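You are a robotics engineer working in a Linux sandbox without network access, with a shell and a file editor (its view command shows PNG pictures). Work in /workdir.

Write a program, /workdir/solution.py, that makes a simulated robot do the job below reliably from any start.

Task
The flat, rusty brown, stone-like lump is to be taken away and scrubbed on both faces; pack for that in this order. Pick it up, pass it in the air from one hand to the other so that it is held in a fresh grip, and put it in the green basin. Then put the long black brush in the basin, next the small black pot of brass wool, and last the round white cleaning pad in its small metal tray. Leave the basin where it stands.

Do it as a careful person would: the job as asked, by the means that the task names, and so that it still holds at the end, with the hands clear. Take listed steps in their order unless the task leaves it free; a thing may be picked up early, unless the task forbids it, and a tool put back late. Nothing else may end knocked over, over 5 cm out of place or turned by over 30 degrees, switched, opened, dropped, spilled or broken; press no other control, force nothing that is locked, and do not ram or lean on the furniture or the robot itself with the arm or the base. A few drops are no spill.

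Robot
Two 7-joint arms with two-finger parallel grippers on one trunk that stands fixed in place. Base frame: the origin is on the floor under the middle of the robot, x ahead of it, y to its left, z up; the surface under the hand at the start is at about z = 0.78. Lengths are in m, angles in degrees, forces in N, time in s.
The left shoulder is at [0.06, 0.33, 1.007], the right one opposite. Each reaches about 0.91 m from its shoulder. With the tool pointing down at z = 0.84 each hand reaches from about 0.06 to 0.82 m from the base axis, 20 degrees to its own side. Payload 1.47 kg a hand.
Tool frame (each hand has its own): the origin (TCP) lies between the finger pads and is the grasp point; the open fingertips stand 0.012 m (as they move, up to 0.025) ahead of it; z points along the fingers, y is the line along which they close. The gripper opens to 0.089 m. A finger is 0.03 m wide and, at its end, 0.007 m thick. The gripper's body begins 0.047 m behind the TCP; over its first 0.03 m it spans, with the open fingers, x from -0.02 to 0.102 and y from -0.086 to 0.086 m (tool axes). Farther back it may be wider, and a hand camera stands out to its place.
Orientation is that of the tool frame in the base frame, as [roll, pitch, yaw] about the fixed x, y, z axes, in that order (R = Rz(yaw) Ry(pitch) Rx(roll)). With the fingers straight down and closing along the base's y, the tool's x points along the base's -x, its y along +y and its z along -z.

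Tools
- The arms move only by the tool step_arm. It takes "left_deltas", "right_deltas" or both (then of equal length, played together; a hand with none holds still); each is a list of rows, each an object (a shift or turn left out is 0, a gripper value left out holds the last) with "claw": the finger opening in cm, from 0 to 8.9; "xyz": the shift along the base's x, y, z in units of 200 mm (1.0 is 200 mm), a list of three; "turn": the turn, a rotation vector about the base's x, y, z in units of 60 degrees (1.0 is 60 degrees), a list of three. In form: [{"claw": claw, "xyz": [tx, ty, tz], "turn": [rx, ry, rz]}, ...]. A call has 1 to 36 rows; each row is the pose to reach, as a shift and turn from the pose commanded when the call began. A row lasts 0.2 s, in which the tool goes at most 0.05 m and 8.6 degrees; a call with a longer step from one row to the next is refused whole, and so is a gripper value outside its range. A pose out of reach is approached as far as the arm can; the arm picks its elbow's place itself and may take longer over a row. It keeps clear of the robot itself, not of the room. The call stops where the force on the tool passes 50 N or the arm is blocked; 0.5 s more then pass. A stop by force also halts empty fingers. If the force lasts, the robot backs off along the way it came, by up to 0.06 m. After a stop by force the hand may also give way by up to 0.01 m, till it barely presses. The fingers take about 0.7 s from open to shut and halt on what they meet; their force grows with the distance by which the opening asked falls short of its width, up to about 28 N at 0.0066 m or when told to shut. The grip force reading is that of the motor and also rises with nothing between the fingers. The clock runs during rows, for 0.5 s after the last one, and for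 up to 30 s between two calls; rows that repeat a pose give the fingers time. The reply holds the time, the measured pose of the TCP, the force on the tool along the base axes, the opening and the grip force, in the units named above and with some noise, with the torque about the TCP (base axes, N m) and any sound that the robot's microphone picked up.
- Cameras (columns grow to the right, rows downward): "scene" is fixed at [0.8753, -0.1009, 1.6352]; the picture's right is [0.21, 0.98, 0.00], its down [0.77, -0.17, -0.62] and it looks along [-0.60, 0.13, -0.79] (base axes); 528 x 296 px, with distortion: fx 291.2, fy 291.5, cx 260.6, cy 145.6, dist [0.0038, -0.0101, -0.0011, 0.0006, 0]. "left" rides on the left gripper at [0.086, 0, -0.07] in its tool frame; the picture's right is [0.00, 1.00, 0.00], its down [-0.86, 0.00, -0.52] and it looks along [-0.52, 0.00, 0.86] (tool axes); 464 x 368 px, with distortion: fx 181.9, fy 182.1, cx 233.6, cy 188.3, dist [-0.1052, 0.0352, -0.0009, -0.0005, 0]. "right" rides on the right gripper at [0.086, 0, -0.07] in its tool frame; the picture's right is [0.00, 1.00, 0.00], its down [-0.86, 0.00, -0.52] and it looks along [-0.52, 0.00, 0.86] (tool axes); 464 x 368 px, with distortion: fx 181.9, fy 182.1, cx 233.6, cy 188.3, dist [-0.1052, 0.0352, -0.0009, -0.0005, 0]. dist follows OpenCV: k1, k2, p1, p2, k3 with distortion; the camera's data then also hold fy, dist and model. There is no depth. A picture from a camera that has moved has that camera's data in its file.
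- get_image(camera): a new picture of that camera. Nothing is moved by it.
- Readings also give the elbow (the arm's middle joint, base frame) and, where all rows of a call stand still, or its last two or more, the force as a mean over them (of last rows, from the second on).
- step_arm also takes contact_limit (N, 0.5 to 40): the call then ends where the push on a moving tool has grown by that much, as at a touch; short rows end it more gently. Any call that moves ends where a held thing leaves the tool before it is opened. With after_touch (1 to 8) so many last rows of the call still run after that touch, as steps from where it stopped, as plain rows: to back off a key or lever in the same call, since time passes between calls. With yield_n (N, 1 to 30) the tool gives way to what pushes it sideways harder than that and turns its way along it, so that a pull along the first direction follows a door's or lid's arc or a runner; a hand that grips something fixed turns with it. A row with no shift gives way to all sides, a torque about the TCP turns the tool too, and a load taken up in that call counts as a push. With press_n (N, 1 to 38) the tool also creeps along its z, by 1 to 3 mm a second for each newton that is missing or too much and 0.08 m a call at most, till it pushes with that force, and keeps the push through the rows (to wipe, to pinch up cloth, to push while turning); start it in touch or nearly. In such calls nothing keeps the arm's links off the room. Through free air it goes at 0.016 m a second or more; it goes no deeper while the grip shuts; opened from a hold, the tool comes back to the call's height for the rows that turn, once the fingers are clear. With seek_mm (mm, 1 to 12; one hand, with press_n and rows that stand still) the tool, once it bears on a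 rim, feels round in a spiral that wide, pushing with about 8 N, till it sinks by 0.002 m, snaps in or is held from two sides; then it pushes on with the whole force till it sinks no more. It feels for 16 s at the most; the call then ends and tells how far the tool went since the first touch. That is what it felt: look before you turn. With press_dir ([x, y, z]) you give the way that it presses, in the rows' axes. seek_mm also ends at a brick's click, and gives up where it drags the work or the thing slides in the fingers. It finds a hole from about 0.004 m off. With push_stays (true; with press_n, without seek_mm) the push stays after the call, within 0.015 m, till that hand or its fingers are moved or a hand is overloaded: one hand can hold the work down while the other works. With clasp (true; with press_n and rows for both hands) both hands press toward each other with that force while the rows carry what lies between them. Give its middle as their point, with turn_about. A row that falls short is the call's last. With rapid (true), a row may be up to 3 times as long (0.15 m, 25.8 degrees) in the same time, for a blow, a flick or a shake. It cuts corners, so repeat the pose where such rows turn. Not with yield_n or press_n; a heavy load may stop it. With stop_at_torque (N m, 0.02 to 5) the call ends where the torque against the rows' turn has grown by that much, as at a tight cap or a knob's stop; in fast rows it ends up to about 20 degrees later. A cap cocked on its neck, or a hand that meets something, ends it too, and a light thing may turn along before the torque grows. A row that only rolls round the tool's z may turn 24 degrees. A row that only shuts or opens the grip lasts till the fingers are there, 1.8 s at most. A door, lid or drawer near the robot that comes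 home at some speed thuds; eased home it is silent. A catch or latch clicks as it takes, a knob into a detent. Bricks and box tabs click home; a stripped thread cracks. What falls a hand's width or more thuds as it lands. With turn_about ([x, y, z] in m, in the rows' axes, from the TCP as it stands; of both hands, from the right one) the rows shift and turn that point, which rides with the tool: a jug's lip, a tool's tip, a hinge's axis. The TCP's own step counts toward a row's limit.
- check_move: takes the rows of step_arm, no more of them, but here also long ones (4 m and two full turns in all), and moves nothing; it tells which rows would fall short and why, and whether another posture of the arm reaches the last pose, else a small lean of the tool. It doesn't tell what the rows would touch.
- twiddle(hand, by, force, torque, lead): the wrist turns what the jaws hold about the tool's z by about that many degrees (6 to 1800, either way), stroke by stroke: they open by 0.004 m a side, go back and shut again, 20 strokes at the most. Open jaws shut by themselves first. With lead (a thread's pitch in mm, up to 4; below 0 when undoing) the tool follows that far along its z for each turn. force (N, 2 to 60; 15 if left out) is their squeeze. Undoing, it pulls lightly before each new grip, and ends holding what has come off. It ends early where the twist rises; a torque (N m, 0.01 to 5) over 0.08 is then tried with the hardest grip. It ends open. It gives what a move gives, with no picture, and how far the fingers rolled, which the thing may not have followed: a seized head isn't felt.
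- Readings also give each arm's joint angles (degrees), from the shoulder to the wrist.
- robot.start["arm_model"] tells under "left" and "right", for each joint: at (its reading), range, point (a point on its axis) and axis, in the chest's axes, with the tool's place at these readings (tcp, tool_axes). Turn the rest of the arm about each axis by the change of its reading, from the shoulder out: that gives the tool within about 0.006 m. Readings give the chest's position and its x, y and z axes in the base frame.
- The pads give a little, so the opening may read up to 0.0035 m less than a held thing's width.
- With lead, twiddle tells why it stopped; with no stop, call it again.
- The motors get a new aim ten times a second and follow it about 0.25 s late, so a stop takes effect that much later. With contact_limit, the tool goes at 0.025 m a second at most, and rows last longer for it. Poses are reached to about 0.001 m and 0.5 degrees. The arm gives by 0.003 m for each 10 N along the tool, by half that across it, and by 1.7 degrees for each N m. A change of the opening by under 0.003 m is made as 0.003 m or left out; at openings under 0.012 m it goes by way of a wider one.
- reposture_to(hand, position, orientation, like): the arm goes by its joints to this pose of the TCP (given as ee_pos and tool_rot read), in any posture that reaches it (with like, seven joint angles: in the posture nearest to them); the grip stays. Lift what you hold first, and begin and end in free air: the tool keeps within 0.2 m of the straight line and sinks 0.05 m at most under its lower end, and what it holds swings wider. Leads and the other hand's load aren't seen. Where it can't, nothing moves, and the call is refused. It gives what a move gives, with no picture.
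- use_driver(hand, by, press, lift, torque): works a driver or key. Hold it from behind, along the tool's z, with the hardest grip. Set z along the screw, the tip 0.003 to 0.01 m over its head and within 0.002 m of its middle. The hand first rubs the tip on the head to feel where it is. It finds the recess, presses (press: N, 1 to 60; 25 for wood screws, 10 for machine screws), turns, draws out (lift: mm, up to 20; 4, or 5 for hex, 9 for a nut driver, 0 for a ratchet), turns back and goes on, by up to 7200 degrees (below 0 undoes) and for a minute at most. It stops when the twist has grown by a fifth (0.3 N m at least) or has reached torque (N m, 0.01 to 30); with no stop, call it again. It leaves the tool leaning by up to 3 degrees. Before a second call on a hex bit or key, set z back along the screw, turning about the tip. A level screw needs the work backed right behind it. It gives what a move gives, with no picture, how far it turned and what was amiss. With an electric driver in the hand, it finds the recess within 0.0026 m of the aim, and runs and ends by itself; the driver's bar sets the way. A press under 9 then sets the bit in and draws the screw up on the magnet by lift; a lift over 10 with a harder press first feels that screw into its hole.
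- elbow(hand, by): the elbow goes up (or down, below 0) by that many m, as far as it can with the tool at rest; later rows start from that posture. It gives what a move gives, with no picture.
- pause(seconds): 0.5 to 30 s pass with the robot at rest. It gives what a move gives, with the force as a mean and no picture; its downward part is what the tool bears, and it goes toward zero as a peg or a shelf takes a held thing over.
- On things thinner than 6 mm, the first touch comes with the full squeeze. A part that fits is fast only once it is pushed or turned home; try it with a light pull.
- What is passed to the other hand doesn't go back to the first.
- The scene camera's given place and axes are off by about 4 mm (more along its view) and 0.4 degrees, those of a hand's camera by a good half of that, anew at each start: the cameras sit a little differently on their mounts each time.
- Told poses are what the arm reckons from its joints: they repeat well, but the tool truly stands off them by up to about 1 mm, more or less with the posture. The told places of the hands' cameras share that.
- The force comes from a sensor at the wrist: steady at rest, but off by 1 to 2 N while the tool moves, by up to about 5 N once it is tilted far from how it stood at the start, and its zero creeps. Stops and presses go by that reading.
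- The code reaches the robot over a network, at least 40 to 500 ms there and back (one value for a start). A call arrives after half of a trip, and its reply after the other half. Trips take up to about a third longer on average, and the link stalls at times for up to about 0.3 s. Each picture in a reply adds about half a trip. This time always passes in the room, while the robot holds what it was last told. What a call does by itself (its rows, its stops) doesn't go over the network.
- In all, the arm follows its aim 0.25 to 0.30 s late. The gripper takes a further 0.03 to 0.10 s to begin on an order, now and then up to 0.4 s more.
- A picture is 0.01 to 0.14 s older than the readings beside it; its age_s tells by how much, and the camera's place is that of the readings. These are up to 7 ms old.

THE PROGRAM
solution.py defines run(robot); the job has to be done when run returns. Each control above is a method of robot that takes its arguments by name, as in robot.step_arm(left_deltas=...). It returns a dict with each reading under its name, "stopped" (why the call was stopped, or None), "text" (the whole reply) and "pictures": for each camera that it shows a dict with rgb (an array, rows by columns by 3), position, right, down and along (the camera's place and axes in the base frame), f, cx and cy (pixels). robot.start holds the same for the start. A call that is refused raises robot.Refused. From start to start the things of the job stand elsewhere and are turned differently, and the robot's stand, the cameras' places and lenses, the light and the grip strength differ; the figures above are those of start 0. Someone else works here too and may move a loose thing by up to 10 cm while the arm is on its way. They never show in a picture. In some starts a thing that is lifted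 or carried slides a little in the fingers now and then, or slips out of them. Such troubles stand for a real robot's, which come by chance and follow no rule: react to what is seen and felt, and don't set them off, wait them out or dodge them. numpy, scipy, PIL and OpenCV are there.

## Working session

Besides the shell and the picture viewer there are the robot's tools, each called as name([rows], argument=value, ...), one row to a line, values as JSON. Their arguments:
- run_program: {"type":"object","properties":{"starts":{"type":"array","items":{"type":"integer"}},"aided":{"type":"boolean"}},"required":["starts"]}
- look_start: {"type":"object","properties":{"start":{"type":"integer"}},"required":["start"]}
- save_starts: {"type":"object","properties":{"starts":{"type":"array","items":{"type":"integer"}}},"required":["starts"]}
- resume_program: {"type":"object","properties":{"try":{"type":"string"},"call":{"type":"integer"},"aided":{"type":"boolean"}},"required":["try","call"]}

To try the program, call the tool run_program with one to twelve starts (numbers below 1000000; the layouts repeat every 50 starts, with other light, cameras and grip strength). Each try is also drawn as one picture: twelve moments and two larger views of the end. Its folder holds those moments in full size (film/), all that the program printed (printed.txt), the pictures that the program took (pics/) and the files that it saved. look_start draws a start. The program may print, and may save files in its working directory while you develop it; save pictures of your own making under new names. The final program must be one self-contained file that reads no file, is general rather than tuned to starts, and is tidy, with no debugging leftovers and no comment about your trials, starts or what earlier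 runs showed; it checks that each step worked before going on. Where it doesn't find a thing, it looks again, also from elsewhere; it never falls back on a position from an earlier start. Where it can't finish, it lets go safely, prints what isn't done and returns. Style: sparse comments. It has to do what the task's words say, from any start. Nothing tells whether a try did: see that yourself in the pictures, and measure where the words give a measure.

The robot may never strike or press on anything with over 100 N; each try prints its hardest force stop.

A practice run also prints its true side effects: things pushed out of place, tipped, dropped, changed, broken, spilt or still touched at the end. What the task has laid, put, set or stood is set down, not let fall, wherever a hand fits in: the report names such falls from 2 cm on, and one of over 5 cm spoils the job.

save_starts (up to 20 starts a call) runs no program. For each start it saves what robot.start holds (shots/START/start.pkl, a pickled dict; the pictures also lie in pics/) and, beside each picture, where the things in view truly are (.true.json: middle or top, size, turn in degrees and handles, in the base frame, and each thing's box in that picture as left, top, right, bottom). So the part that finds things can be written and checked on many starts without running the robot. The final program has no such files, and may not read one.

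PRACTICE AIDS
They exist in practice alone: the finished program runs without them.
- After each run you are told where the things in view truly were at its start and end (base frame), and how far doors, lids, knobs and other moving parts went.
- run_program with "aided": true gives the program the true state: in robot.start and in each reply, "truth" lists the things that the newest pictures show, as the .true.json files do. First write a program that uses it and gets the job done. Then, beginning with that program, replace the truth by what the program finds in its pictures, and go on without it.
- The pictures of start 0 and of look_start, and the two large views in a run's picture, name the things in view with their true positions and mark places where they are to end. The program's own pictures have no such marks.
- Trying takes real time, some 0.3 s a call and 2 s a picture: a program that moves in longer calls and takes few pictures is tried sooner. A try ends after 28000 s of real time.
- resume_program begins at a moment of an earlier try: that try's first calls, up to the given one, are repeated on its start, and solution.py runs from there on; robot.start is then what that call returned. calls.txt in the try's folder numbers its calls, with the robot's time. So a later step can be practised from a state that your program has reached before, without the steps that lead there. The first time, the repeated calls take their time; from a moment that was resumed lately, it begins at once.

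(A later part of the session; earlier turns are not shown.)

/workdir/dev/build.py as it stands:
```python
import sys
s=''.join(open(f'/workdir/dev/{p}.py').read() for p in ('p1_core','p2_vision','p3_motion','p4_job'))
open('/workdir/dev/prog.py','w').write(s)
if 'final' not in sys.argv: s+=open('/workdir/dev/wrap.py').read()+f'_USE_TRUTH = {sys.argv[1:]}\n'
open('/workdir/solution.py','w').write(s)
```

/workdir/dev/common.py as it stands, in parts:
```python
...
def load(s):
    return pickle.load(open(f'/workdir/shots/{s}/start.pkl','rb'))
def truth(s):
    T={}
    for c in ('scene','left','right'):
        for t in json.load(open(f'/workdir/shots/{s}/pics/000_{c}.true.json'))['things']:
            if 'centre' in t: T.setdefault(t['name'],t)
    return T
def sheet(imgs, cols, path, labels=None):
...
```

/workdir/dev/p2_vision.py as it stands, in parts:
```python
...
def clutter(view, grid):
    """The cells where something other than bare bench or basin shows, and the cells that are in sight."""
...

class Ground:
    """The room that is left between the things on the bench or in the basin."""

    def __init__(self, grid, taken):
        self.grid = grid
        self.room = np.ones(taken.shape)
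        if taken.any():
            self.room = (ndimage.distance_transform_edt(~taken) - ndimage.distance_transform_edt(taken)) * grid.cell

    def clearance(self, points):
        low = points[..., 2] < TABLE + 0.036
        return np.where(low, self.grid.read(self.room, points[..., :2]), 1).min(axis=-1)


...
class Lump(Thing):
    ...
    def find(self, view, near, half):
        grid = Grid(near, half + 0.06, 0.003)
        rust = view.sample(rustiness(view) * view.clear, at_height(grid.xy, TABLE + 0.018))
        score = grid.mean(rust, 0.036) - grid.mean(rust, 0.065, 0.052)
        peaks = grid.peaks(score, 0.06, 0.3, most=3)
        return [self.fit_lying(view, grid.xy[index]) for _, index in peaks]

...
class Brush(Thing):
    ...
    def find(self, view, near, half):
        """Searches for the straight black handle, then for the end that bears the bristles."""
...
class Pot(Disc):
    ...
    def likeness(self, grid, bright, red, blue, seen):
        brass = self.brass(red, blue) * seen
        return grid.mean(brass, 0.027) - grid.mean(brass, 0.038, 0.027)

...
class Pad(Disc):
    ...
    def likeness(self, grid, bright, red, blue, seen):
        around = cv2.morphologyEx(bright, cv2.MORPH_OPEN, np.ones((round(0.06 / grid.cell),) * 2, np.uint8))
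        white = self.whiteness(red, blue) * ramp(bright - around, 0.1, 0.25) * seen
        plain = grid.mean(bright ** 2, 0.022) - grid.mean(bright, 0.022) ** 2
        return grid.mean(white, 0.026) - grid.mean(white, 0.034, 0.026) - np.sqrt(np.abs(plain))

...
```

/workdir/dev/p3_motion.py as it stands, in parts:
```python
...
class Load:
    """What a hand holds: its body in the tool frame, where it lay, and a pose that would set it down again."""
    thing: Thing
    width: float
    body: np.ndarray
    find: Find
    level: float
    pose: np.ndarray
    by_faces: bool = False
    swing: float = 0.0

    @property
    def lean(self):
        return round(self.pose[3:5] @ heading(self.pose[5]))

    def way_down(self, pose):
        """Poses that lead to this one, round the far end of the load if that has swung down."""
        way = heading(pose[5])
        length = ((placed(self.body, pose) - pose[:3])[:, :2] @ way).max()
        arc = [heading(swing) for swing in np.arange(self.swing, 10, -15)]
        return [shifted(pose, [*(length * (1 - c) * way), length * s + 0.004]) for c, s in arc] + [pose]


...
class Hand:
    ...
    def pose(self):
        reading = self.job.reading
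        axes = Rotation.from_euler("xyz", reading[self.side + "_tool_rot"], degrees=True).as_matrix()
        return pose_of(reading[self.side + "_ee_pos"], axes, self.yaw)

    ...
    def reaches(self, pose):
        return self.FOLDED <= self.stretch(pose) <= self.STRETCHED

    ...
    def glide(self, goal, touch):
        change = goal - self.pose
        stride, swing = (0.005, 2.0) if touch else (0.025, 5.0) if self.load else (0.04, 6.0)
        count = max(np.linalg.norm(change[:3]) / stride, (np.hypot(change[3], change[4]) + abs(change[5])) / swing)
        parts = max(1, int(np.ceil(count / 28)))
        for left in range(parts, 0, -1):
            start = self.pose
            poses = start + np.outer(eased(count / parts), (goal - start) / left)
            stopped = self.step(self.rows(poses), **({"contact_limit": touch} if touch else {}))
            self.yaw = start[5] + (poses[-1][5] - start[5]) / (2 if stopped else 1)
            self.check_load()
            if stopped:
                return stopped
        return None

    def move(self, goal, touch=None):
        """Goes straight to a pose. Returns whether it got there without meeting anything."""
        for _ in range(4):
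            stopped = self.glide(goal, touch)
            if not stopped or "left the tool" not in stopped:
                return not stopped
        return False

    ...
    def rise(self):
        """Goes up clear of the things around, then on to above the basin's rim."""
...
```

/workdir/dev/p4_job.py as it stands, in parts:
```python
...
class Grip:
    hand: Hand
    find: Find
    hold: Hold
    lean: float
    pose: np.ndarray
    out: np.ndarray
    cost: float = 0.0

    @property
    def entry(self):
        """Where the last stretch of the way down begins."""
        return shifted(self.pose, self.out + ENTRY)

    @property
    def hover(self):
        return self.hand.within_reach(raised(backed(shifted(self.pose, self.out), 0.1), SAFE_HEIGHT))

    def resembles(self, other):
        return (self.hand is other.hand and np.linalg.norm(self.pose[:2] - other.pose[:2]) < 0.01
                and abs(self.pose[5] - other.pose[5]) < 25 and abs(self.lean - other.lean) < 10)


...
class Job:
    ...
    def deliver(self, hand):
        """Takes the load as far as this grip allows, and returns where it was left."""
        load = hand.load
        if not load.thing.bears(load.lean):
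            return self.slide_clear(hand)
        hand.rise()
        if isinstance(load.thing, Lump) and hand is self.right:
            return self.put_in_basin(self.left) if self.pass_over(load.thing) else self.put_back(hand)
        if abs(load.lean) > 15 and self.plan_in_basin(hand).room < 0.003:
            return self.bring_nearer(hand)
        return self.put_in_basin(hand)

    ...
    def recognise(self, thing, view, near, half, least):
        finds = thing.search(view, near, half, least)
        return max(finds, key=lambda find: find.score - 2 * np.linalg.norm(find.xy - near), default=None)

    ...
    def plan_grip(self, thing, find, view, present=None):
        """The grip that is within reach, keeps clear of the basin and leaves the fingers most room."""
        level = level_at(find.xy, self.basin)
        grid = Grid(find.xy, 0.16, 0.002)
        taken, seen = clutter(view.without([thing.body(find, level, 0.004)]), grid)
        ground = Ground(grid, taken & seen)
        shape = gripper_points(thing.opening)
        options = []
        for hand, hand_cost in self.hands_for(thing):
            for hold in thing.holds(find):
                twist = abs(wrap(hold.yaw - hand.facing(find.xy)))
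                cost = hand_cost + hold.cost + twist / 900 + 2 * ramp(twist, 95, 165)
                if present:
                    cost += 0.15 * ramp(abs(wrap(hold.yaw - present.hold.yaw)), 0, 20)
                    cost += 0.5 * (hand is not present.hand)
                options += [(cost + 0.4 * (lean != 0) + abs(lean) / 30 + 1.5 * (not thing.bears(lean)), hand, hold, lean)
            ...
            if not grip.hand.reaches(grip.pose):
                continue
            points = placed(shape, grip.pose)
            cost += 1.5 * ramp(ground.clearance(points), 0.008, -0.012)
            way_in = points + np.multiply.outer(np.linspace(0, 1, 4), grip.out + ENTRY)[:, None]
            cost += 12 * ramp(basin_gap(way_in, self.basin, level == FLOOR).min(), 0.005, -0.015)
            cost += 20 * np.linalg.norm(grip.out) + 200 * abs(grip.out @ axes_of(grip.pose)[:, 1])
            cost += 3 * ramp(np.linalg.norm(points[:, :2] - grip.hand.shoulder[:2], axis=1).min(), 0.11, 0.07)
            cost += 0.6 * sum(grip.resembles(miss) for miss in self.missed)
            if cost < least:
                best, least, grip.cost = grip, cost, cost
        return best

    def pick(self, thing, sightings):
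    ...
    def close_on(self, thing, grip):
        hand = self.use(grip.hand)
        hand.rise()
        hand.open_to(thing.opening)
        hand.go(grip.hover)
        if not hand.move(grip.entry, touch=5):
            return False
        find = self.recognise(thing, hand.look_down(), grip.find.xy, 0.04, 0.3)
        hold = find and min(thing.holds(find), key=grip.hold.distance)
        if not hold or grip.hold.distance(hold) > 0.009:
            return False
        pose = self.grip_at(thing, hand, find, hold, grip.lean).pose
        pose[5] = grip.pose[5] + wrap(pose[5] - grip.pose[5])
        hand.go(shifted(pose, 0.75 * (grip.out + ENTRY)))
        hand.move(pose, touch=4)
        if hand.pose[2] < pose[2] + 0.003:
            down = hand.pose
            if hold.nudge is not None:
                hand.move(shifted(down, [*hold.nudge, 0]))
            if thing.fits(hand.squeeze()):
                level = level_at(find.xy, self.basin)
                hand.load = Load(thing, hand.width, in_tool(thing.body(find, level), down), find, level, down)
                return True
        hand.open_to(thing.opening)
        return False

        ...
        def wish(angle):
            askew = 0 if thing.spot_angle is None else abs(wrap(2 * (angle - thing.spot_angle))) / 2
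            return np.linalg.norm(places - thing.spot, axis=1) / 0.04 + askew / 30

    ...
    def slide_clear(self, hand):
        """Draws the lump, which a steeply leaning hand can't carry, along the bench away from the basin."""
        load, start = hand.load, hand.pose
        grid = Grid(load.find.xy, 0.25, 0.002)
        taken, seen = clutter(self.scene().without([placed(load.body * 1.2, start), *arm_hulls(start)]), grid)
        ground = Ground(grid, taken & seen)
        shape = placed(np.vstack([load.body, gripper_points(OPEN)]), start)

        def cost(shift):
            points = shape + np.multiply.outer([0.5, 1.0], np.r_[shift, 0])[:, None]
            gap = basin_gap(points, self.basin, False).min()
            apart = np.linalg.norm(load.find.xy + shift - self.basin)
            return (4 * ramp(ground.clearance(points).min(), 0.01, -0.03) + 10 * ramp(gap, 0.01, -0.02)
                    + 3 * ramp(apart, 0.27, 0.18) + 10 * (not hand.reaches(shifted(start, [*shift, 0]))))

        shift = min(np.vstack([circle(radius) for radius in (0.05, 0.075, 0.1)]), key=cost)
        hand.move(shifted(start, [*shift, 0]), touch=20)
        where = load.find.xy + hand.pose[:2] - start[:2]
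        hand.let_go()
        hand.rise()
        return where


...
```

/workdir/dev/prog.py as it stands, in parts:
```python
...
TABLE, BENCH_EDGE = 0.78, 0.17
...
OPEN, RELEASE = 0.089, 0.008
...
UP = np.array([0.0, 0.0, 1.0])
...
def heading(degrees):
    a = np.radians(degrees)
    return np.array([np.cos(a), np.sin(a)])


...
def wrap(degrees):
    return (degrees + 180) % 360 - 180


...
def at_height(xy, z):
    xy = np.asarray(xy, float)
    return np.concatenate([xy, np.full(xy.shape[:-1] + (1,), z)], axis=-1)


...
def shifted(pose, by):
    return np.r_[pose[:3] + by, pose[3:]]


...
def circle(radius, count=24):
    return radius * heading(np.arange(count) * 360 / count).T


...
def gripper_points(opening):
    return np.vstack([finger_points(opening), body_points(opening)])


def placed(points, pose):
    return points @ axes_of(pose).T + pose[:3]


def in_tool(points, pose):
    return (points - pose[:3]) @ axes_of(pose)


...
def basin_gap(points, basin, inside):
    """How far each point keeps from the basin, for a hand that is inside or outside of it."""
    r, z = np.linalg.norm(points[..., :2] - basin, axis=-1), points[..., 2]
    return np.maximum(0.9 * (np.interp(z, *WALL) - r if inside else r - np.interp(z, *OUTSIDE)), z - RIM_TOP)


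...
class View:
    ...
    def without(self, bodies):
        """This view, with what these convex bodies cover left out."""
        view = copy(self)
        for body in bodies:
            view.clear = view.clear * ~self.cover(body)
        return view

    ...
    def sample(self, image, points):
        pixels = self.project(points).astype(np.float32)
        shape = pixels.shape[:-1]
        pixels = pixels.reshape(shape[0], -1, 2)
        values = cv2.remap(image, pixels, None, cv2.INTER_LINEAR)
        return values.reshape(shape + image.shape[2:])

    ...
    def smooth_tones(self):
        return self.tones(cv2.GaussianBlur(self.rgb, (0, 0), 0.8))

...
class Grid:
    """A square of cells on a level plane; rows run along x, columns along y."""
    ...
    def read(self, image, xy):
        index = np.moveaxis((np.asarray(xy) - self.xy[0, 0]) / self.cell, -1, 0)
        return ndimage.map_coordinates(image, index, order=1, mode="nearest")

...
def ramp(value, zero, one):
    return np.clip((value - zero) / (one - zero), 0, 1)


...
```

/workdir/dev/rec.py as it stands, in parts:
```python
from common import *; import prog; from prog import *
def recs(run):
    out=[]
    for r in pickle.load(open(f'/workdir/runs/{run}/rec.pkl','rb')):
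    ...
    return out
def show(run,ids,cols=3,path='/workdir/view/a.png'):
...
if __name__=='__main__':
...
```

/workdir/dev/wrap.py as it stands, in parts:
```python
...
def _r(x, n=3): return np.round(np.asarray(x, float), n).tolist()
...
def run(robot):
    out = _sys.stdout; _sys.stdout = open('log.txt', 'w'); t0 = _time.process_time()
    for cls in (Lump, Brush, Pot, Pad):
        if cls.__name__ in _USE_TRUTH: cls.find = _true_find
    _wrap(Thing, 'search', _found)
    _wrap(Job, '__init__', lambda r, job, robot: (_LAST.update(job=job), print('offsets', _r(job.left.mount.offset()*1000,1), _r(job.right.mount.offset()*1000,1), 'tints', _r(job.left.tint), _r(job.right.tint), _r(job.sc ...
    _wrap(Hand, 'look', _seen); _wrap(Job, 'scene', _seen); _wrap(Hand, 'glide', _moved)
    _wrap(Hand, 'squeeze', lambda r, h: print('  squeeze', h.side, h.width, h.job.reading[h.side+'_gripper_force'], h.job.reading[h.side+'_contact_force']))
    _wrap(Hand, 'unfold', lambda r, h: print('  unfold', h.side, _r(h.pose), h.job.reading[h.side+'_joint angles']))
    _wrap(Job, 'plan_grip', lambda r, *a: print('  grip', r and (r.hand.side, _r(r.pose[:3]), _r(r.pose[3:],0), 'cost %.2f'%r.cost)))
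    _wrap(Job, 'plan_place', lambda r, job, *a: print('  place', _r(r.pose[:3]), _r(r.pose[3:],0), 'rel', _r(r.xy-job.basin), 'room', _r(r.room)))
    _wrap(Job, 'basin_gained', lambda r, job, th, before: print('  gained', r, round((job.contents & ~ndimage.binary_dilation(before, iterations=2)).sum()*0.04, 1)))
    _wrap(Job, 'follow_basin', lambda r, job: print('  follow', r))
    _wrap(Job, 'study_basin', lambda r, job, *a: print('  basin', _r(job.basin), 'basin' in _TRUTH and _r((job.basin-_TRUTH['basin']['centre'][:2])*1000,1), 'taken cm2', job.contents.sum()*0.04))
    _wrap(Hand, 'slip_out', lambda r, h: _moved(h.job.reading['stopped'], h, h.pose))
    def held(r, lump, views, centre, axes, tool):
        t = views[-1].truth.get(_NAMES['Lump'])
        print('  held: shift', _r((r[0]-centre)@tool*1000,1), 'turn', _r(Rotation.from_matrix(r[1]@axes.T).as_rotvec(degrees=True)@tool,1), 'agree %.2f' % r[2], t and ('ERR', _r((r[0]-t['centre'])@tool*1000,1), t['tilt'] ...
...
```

View /workdir/view/a.png

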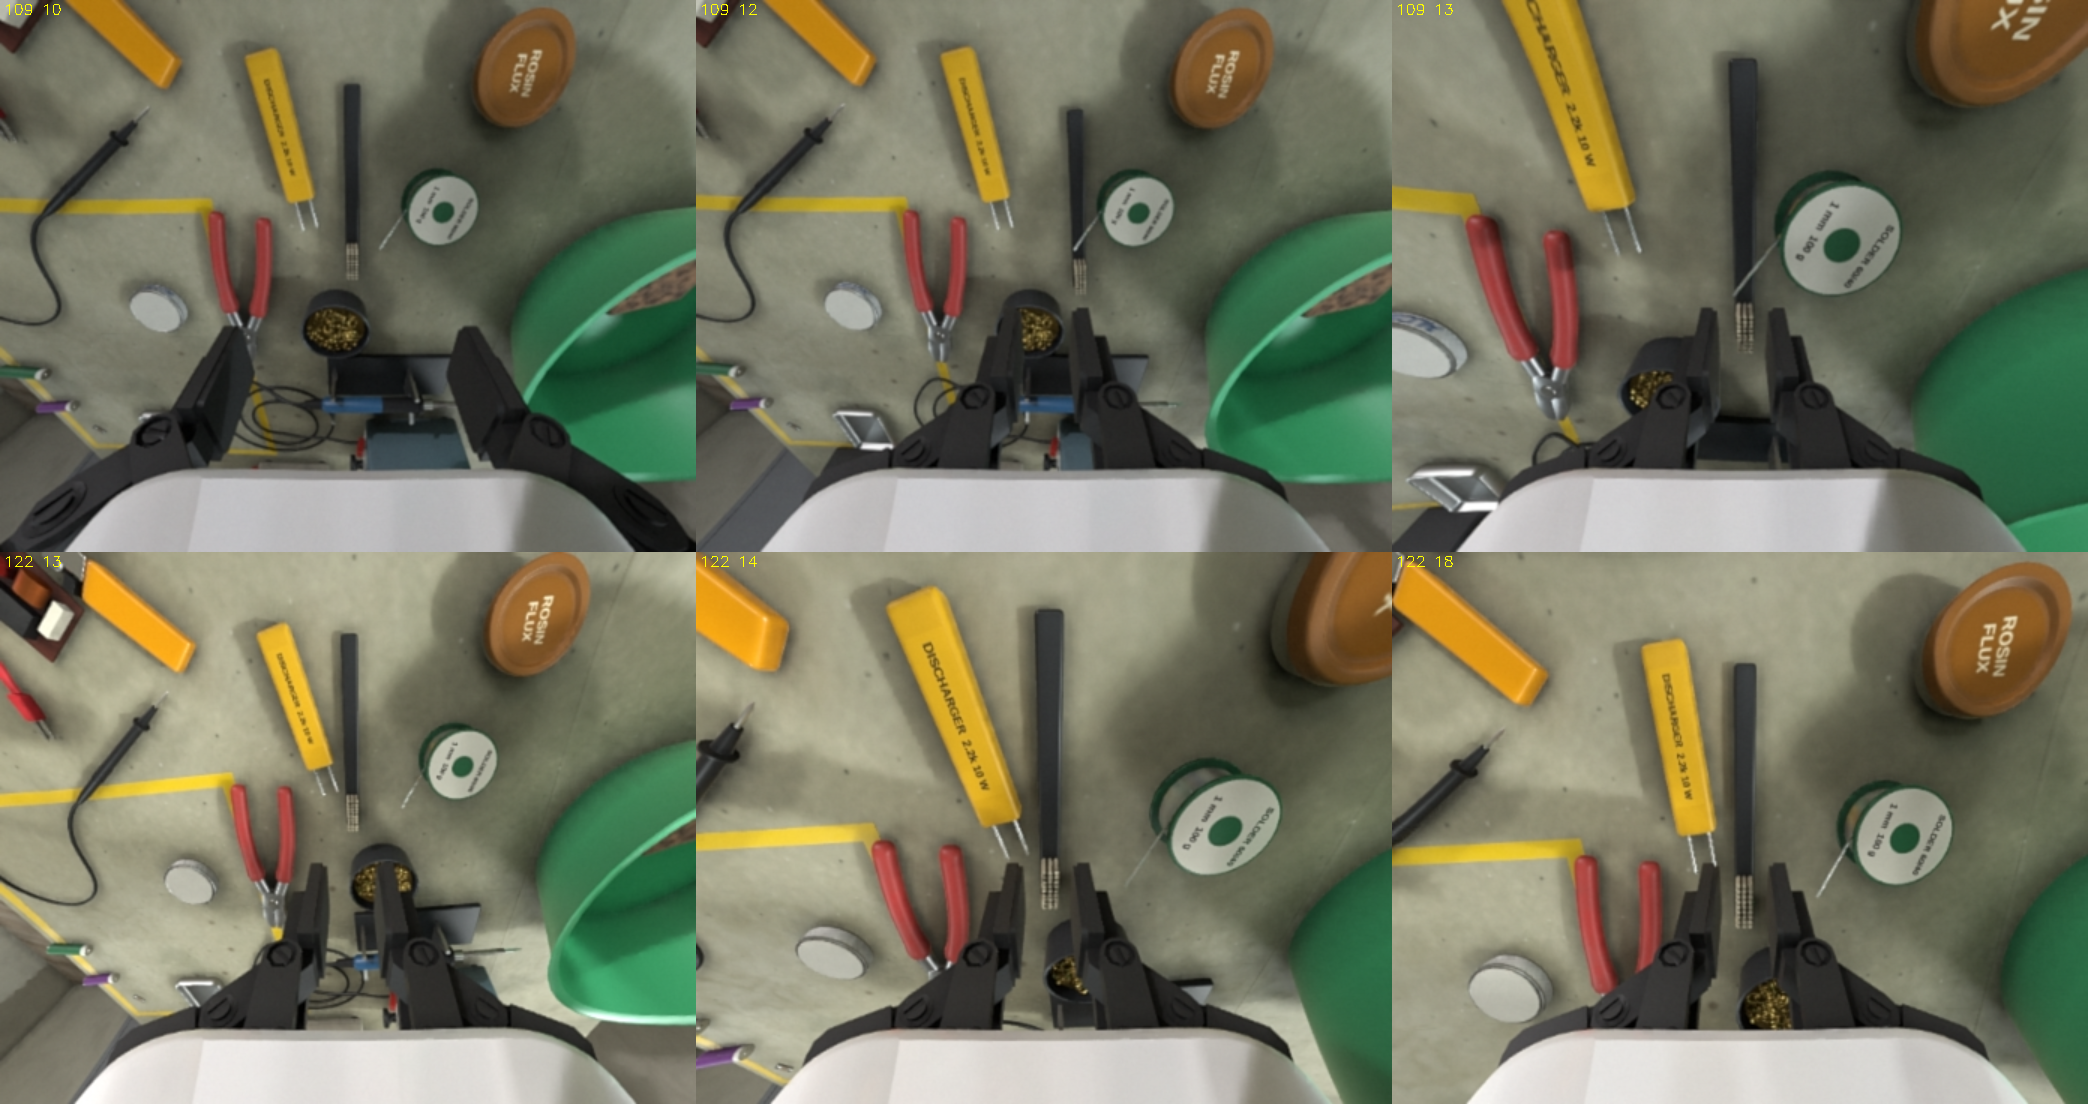

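```bash
cd /workdir/runs/027_start109; ls pics | head -80 | tr '\n' ' '; ls film | tr '\n' ' '; cat ../../dev/common.py; sed -n 58,68p calls.txt; python - <<'E'
import sys; sys.path.insert(0,'/workdir/dev')
from rec import *
A=recs('027_start109')
for n in ('solder reel','capacitor discharger','flux brush'):
    print(A[13].truth.get(n))
E
```

```text
000_left.json 000_left.png 000_right.json 000_right.png 000_scene.json 000_scene.png 004_scene.json 004_scene.png 006_left.json 006_left.png 007_scene.json 007_scene.png 011_right.json 011_right.png 015_right.json 015_right.png 033_right.json 033_right.png 034_left.json 034_left.png 047_scene.json 047_scene.png 058_left.json 058_left.png 061_left.json 061_left.png 064_left.json 064_left.png 069_left.json 069_left.png 072_left.json 072_left.png 076_left.json 076_left.png 085_scene.json 085_scene.png 095_left.json 095_left.png 096_scene.json 096_scene.png 099_left.json 099_left.png 101_left.json 101_left.png 106_left.json 106_left.png 114_scene.json 114_scene.png 122_left.json 122_left.png 123_scene.json 123_scene.png 125_left.json 125_left.png 130_left.json 130_left.png 139_scene.json 139_scene.png 147_left.json 147_left.png 00_0s.png 01_13s.png 02_43s.png 03_65s.png 04_86s.png 05_106s.png 06_143s.png 07_165s.png 08_188s.png 09_222s.png 10_272s.png 11_295s.png import pickle, json, numpy as np, cv2, glob, os
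def load(s):
    return pickle.load(open(f'/workdir/shots/{s}/start.pkl','rb'))
def truth(s):
    T={}
    for c in ('scene','left','right'):
        for t in json.load(open(f'/workdir/shots/{s}/pics/000_{c}.true.json'))['things']:
            if 'centre' in t: T.setdefault(t['name'],t)
    return T
def sheet(imgs, cols, path, labels=None):
    h=max(i.shape[0] for i in imgs); w=max(i.shape[1] for i in imgs)
    rows=(len(imgs)+cols-1)//cols
    S=np.zeros((rows*h,cols*w,3),np.uint8)
    for k,i in enumerate(imgs):
        if i.ndim==2: i=np.dstack([i]*3)
        i=np.ascontiguousarray(i).copy()
        if labels: cv2.putText(i,str(labels[k]),(3,14),cv2.FONT_HERSHEY_SIMPLEX,0.5,(255,255,0),1)
        S[k//cols*h:k//cols*h+i.shape[0],k%cols*w:k%cols*w+i.shape[1]]=i
    cv2.imwrite(path,S[:,:,::-1])
def project(cam,P):
    d=np.asarray(P,float)-np.asarray(cam['position'])
    z=d@np.asarray(cam['along']); zz=np.maximum(z,1e-4)
    x=d@np.asarray(cam['right'])/zz; y=d@np.asarray(cam['down'])/zz
    k1,k2,p1,p2,k3=cam['dist']; r2=x*x+y*y; g=1+r2*(k1+r2*(k2+r2*k3))
    u=cam['f']*(x*g+2*p1*x*y+p2*(r2+2*x*x))+cam['cx']; v=cam['fy']*(y*g+p1*(r2+2*y*y)+2*p2*x*y)+cam['cy']
    bad=(z<0.01)|(r2>4)
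    return np.where(bad,-99,u),np.where(bad,-99,v)
def rays(cam,uv):
    K=np.array([[cam['f'],0,cam['cx']],[0,cam['fy'],cam['cy']],[0,0,1.]])
    n=cv2.undistortPointsIter(np.asarray(uv,float).reshape(-1,1,2),K,np.asarray(cam['dist'],float),None,None,(3,40,1e-9)).reshape(-1,2)
    return n[:,:1]*np.asarray(cam['right'])+n[:,1:]*np.asarray(cam['down'])+np.asarray(cam['along'])
def tri(cams,uvs):
    A=np.zeros((3,3));b=np.zeros(3)
    for c,uv in zip(cams,uvs):
        d=rays(c,[uv])[0]; d/=np.linalg.norm(d); M=np.eye(3)-np.outer(d,d); A+=M; b+=M@c['position']
    return np.linalg.solve(A,b)
def ortho(cam,c,half,z,res,yaw=0):
    g=np.arange(-half,half,res)+res/2
    A,Bb=np.meshgrid(g,g,indexing='ij'); a=np.radians(yaw)
    P=np.stack([c[0]+A*np.cos(a)-Bb*np.sin(a),c[1]+A*np.sin(a)+Bb*np.cos(a),np.full_like(A,z)],-1)
    u,v=project(cam,P)
    return cv2.remap(cam['rgb'],u.astype('f4'),v.astype('f4'),cv2.INTER_CUBIC)
def pk(path):
    return list(pickle.load(open(path,'rb'))['pictures'].values())[0]
58 148.5 s step_arm
59 148.8 s get_image
60 151.2 s step_arm
61 154.2 s step_arm
62 155.4 s step_arm
63 156.4 s step_arm
64 159.6 s step_arm
65 164.9 s step_arm
66 165.2 s get_image
67 167.3 s step_arm
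68 171.9 s step_arm
{'name': 'solder reel', 'centre': [0.566, -0.022, 0.794], 'size': [0.074, 0.062, 0.029], 'yaw': 70.0, 'tilt': 0, 'foot_top_z': [0.78, 0.809]}
{'name': 'capacitor discharger', 'centre': [0.677, -0.069, 0.787], 'size': [0.125, 0.022, 0.014], 'yaw': 102.0, 'tilt': 0, 'foot_top_z': [0.78, 0.794]}
{'name': 'flux brush', 'centre': [0.603, -0.023, 0.789], 'size': [0.15, 0.012, 0.018], 'yaw': 96.0, 'tilt': 0, 'foot_top_z': [0.78, 0.798]}
```

```bash
cd /workdir/dev; python - <<'E'
from rec import *
A=recs('027_start109'); B=recs('027_start122')
def o(v,c,z,half=0.07,res=0.0003):
    g=Grid(c,half,res); return v.sample(v.rgb,at_height(g.xy,z)).astype('u1')
ims=[];lab=[]
for z in (0.786,0.795,0.805):
    for v in (A[10],A[12],A[13]): ims.append(o(v,[0.59,0.0],z)); lab.append(f'{z} {v.id}')
sheet(ims,3,'/workdir/view/a.png',lab)
E
```

```text
(no output)
```

View /workdir/view/a.png

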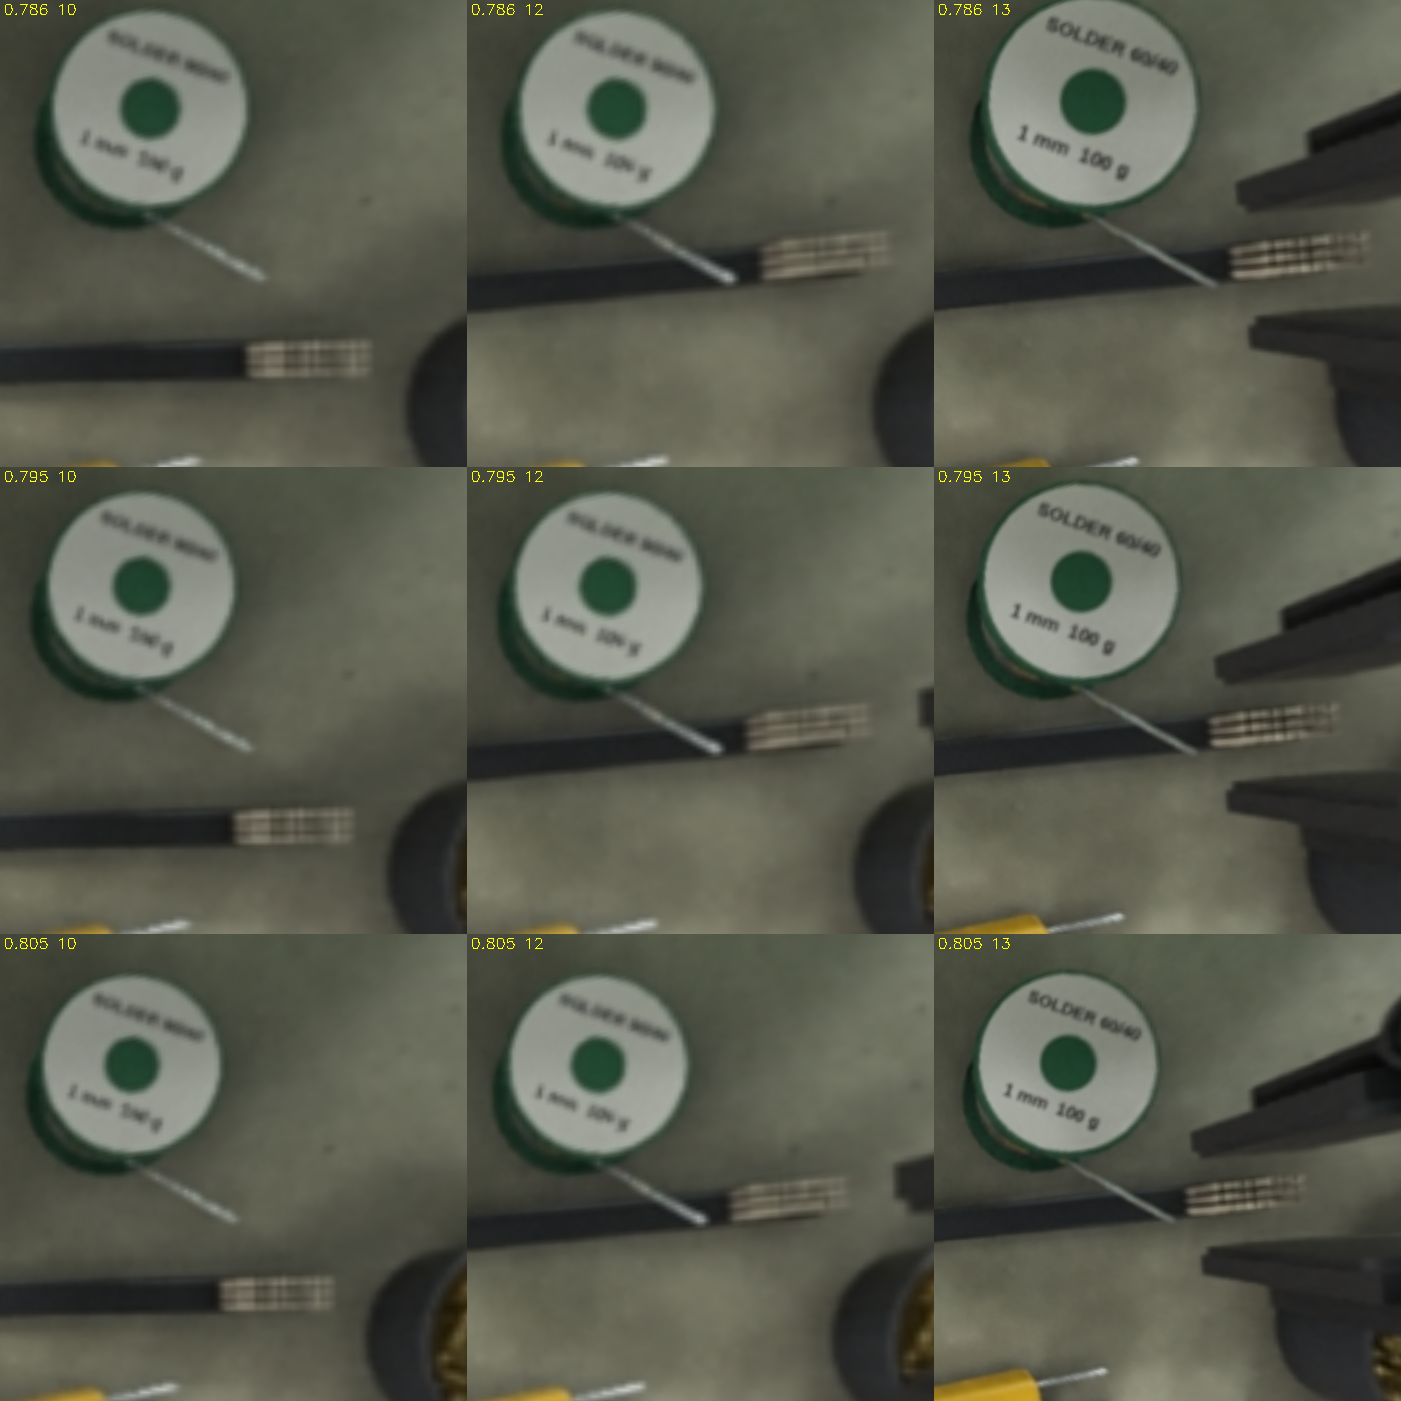

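```bash
cd /workdir/dev; cat > t10.py <<'E'
from rec import *
import sys
runs=sorted(os.path.basename(d) for p in sys.argv[2:] for d in glob.glob(f'/workdir/runs/{p}*'))
ims=[];lab=[]
for run in runs:
    V=[v for v in recs(run) if v.meta['by']=='look_closely' and v.meta['thing']==sys.argv[1]]
    v=V[-1]; name={'Lump': 'rusty scrap iron lump', 'Brush': 'flux brush', 'Pot': 'brass wool tip cleaner', 'Pad': 'alcohol pad'}[sys.argv[1]]
    t=v.truth[name]; g=Grid(t['centre'][:2],0.09,0.0006)
    b=v.smooth_tones()[0]
    top=cv2.morphologyEx(b,cv2.MORPH_TOPHAT,np.ones((5,5),np.uint8))
    P=at_height(g.xy,TABLE+0.015)
    ims.append(v.sample(v.rgb,P).astype('u1')); lab.append(run[-3:])
    x=v.sample(top,P); im=np.dstack([np.clip(x*1000,0,255)]*3).astype('u1'); im[(x>0.08)&(x<0.12),2]=255; ims.append(im); lab.append('')
sheet(ims,6,'/workdir/view/a.png',lab)
E
python t10.py Brush 027
```

```text
(no output)
```

View /workdir/view/a.png

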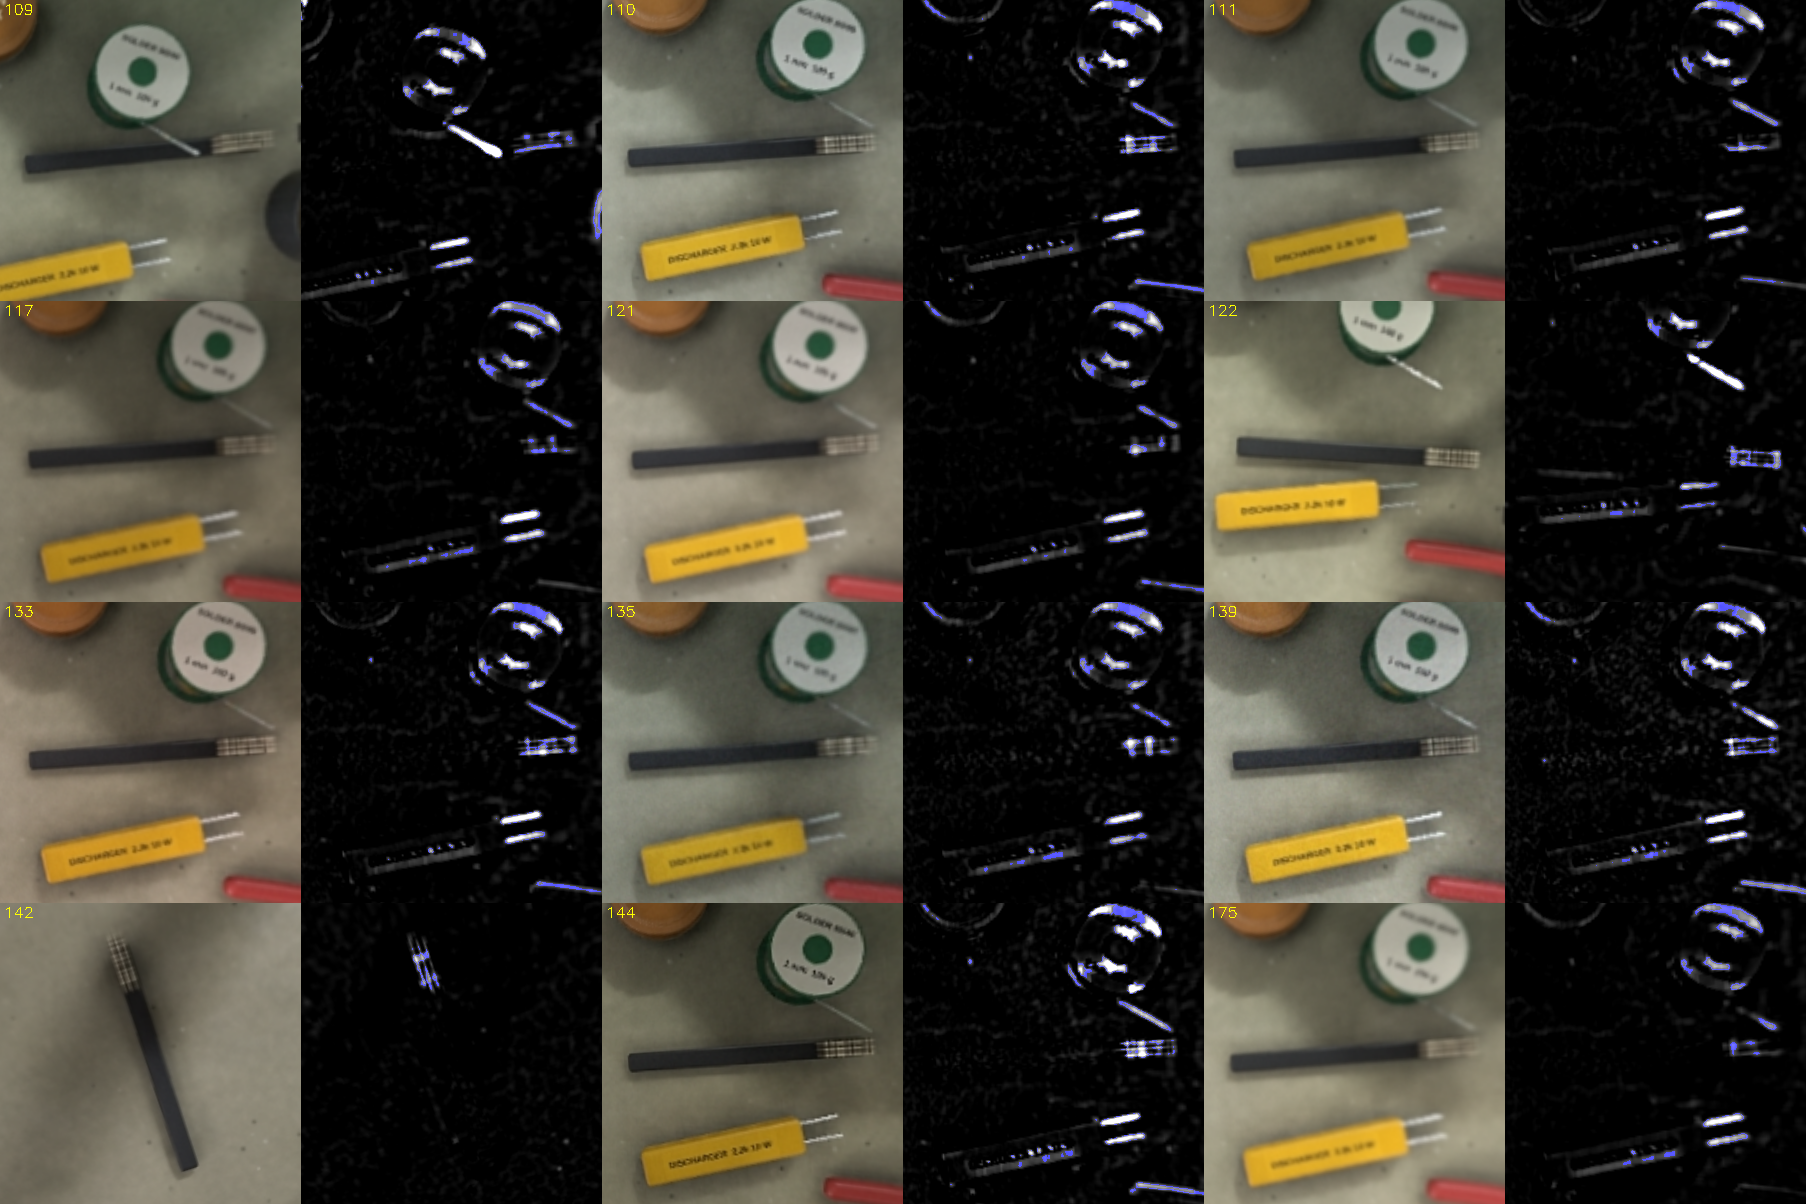

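```bash
cd /workdir/dev; mkdir -p bak3; cp p*.py bak3/; python - <<'E'
import re
def sub(f,a,b):
    s=open(f).read(); assert s.count(a)==1,(f,a,s.count(a)); open(f,'w').write(s.replace(a,b))
sub('p2_vision.py','''class Ground:
''','''def wires(view, grid):
    """The cells where something thin and bright shows on the bench."""
    glint = cv2.morphologyEx(view.smooth_tones()[0], cv2.MORPH_TOPHAT, np.ones((5, 5), np.uint8)) > 0.06
    labels, _ = ndimage.label(glint & ~view.in_basin, np.ones((3, 3)))
    long = (labels > 0) & (np.bincount(labels.ravel())[labels] >= 10)
    return view.sample(long * view.clear, at_height(grid.xy, TABLE + 0.018)) > 0.4


class Ground:
''')
sub('p3_motion.py','''    by_faces: bool = False
''','''    aside: np.ndarray = None
    by_faces: bool = False
''')
sub('p3_motion.py','''        stride, swing = (0.005, 2.0) if touch else (0.025, 5.0) if self.load else (0.04, 6.0)
        count = max(np.linalg.norm(change[:3]) / stride, (np.hypot(change[3], change[4]) + abs(change[5])) / swing)
''','''        way = np.linalg.norm(change[:3])
        stride, swing = (0.025, 5.0) if self.load else (0.04, 6.0)
        if touch:
            stride, swing = 0.003 if way < 0.06 else 0.005, 2.0
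        count = max(way / stride, (np.hypot(change[3], change[4]) + abs(change[5])) / swing)
''')
sub('p4_job.py','''    cost: float = 0.0

    @property
    def entry''','''    aside: np.ndarray = None
    cost: float = 0.0

    @property
    def entry''')
sub('p4_job.py','''    def resembles(self, other):
        return (self.hand is other.hand and np.linalg.norm(self.pose[:2] - other.pose[:2]) < 0.01
                and abs(self.pose[5] - other.pose[5]) < 25 and abs(self.lean - other.lean) < 10)
''','''    def likeness(self, other):
        """1 where the fingertips come down on the same spots, 2 where hand and lean are the same as well."""
        turn = abs(wrap(2 * (self.hold.yaw - other.hold.yaw))) / 2
        same_spots = np.linalg.norm(self.hold.xy - other.hold.xy) < 0.01 and turn < 25
        return same_spots * (1 + (self.hand is other.hand and abs(self.lean - other.lean) < 10))
''')
sub('p4_job.py','''            cost += 0.6 * sum(grip.resembles(miss) for miss in self.missed)
            if cost < least:
                best, least, grip.cost = grip, cost, cost
        return best
''','''            cost += 2 * ramp(wired.clearance(points), 0.003, 0)
            cost += sum((0, 0.7, 0.9)[grip.likeness(miss)] for miss in self.missed)
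            if cost < least:
                best, least, grip.cost = grip, cost, cost
        if best and level == TABLE and wired.clearance(body) < 0.007:
            best.aside = self.plan_slide(best.hand, best.pose, body, thing.width, ground, (0.01, 0.02, 0.03),
                                         lambda shift: 2 * ramp(wired.clearance(body + shift), 0.02, 0))
        return best

    def plan_slide(self, hand, pose, body, width, ground, lengths, wish):
        """The shift along the bench that best fits the wish and keeps the hand and its load clear of the rest."""
        shape = np.vstack([body, placed(gripper_points(min(OPEN, width + RELEASE)), pose)])

        def cost(shift):
            points = shape + np.multiply.outer([0.5, 1.0], shift)[:, None]
            return (4 * ramp(ground.clearance(points).min(), 0.01, -0.03) + wish(shift) + 3 * np.linalg.norm(shift)
                    + 10 * ramp(basin_gap(points, self.basin, False).min(), 0.01, -0.02)
                    + 10 * (not hand.reaches(shifted(pose, shift))))

        return min(at_height(np.vstack([circle(length) for length in lengths]), 0), key=cost)
''')
sub('p4_job.py','''        taken, seen = clutter(view.without([thing.body(find, level, 0.004)]), grid)
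        ground = Ground(grid, taken & seen)
        shape = gripper_points(thing.opening)
''','''        view = view.without([thing.body(find, level, 0.004)])
        taken, seen = clutter(view, grid)
        thin = wires(view, grid)
        ground, wired = Ground(grid, taken & seen), Ground(grid, thin)
        body, shape = thing.body(find, level), gripper_points(thing.opening)
''')
sub('p4_job.py','''                hand.load = Load(thing, hand.width, in_tool(thing.body(find, level), down), find, level, down)
''','''                body = in_tool(thing.body(find, level), down)
                hand.load = Load(thing, hand.width, body, find, level, down, grip.aside)
''')
sub('p4_job.py','''            return self.slide_clear(hand)
        hand.rise()
''','''            return self.slide_clear(hand)
        if load.aside is not None:
            hand.move(shifted(hand.pose, load.aside + 0.0015 * UP), touch=load.thing.touch)
        hand.rise()
''')
s=open('p4_job.py').read()
a=s.index("        ground = Ground(grid, taken & seen)\n        shape = placed(np.vstack([load.body, gripper_points(OPEN)]), start)")
b=s.index("        where = load.find.xy + hand.pose[:2] - start[:2]")
s=s[:a]+'''        shift = self.plan_slide(hand, start, placed(load.body, start), load.width, Ground(grid, taken & seen),
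                                (0.05, 0.075, 0.1),
                                lambda by: 3 * ramp(np.linalg.norm(load.find.xy + by[:2] - self.basin), 0.27, 0.18))
        hand.move(shifted(start, shift), touch=20)
'''+s[b:]
open('p4_job.py','w').write(s)
sub('wrap.py',"'cost %.2f'%r.cost)))","'cost %.2f'%r.cost, r.aside is not None and ('ASIDE', _r(r.aside)))))")
E
python build.py; cat > t11.py <<'E'
# replay plan_grip on recorded hover views
from rec import *
import sys, types
def mkjob(v):
    job=Job.__new__(Job); job.basin=v.basin; job.passed=True; job.missed=[]
    for side in ('left','right'):
        h=Hand.__new__(Hand); h.job=job; h.side=side; h.outward=1 if side=='left' else -1; h.shoulder=np.array([0.06,0.33*h.outward,1.007]); h.load=None; setattr(job,side,h)
    return job
NAME={'Lump': 'rusty scrap iron lump', 'Brush': 'flux brush', 'Pot': 'brass wool tip cleaner', 'Pad': 'alcohol pad'}
if __name__=='__main__':
  runs=sorted(os.path.basename(d) for p in sys.argv[2:] for d in glob.glob(f'/workdir/runs/{p}*') if os.path.exists(d+'/rec.pkl'))
  ims=[];lab=[]
  for run in runs:
    V=[v for v in recs(run) if v.meta['by']=='look_closely' and v.meta['thing']==sys.argv[1] and NAME[sys.argv[1]] in v.truth]
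    if not V: continue
    v=V[-1]; thing=getattr(prog,sys.argv[1])(); job=mkjob(v); job.passed=sys.argv[1]!='Lump'
    t=v.truth[NAME[sys.argv[1]]]; f=job.recognise(thing,v,np.array(t['centre'][:2]),0.1,0.3)
    if not f: print(run,'none'); continue
    g=job.plan_grip(thing,f,v)
    if not g: print(run,'no grip'); continue
    grid=Grid(f.xy,0.16,0.002); w=v.without([thing.body(f,TABLE,0.004)]); thin=wires(w,grid); taken,seen=clutter(w,grid); W=Ground(grid,thin)
    pts=placed(gripper_points(thing.opening),g.pose)
    print(run,g.hand.side,'off %.3f'%((g.hold.xy-f.xy)@heading(f.angle)),'lean',g.lean,'cost %.2f'%g.cost,'wire: finger %.1f body %.1f'%(1000*W.clearance(pts),1000*W.clearance(thing.body(f,TABLE))),g.aside is not None and np.round(g.aside[:2]*1000))
    G=Grid(f.xy,0.1,0.0008); im=v.sample(v.rgb,at_height(G.xy,TABLE+0.012)).astype('u1').copy()
    im[grid.read((taken&seen).astype('f4'),G.xy)>0.5,2]=255; im[grid.read(thin.astype('f4'),G.xy)>0.5]=(255,0,0)
    px=lambda p: tuple(int(x) for x in ((p[:2]-G.xy[0,0])/G.cell)[::-1])
    for p in pts[pts[:,2]<TABLE+0.036]: cv2.circle(im,px(p),1,(255,255,255),-1)
    if g.aside is not None: cv2.arrowedLine(im,px(g.pose),px(g.pose[:3]+g.aside),(0,255,0),2)
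    ims.append(im); lab.append(run[:3]+' '+run[9:])
  sheet(ims[:32],8,'/workdir/view/a.png',lab)
E
python t11.py Brush 027 024 023
```

```text
023_start201 none
023_start207 left off 0.036 lean 0 cost 1.29 wire: finger 25.8 body 14.0 False
024_start0 left off 0.036 lean 0 cost 0.49 wire: finger 2.9 body 5.7 [  8. -29.]
024_start101 right off -0.030 lean 0 cost 1.32 wire: finger 34.0 body 5.8 [  8. -29.]
024_start105 left off 0.036 lean 0 cost 0.08 wire: finger 1000.0 body 1000.0 False
024_start107 left off 0.036 lean 0 cost 0.37 wire: finger 3.0 body 6.7 [  8. -29.]
024_start108 left off 0.036 lean 0 cost 0.87 wire: finger 2.4 body 6.0 [  8. -29.]
024_start110 right off -0.030 lean 0 cost 1.32 wire: finger 34.1 body 5.3 [  8. -29.]
024_start115 right off -0.030 lean 0 cost 1.32 wire: finger 34.0 body 5.3 [  8. -29.]
024_start116 right off -0.030 lean 0 cost 1.32 wire: finger 34.4 body 5.6 [  8. -29.]
024_start117 right off -0.030 lean 0 cost 1.32 wire: finger 34.9 body 6.1 [  8. -29.]
024_start118 right off -0.030 lean 0 cost 1.32 wire: finger 30.1 body 7.0 [ 10. -17.]
024_start120 right off -0.030 lean 0 cost 1.31 wire: finger 29.1 body 18.6 False
024_start123 right off -0.030 lean 0 cost 1.33 wire: finger 34.0 body 7.7 False
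027_start109 left off 0.036 lean 0 cost 0.78 wire: finger 8.7 body 5.6 [19. -5.]
027_start110 right off -0.030 lean 0 cost 1.32 wire: finger 34.1 body 6.1 [  8. -29.]
027_start111 right off -0.030 lean 0 cost 1.32 wire: finger 33.7 body 4.8 [  8. -29.]
027_start117 right off -0.030 lean 0 cost 1.32 wire: finger 34.9 body 6.0 [  8. -29.]
027_start121 left off 0.036 lean 0 cost 0.70 wire: finger 2.7 body 5.6 [  8. -29.]
027_start122 right off -0.030 lean 0 cost 2.54 wire: finger 9.8 body 10.2 False
027_start133 right off -0.030 lean 0 cost 1.33 wire: finger 33.9 body 5.6 [  8. -29.]
027_start135 right off -0.030 lean 0 cost 1.32 wire: finger 34.8 body 8.0 False
027_start139 left off 0.036 lean 0 cost 0.50 wire: finger 3.0 body 5.6 [  8. -29.]
027_start142 left off 0.036 lean 0 cost 0.78 wire: finger 69.8 body 59.6 False
027_start144 right off -0.030 lean 0 cost 1.32 wire: finger 30.0 body 5.4 [  8. -29.]
027_start175 left off 0.036 lean 0 cost 0.39 wire: finger 9.9 body 6.4 [  8. -29.]
```

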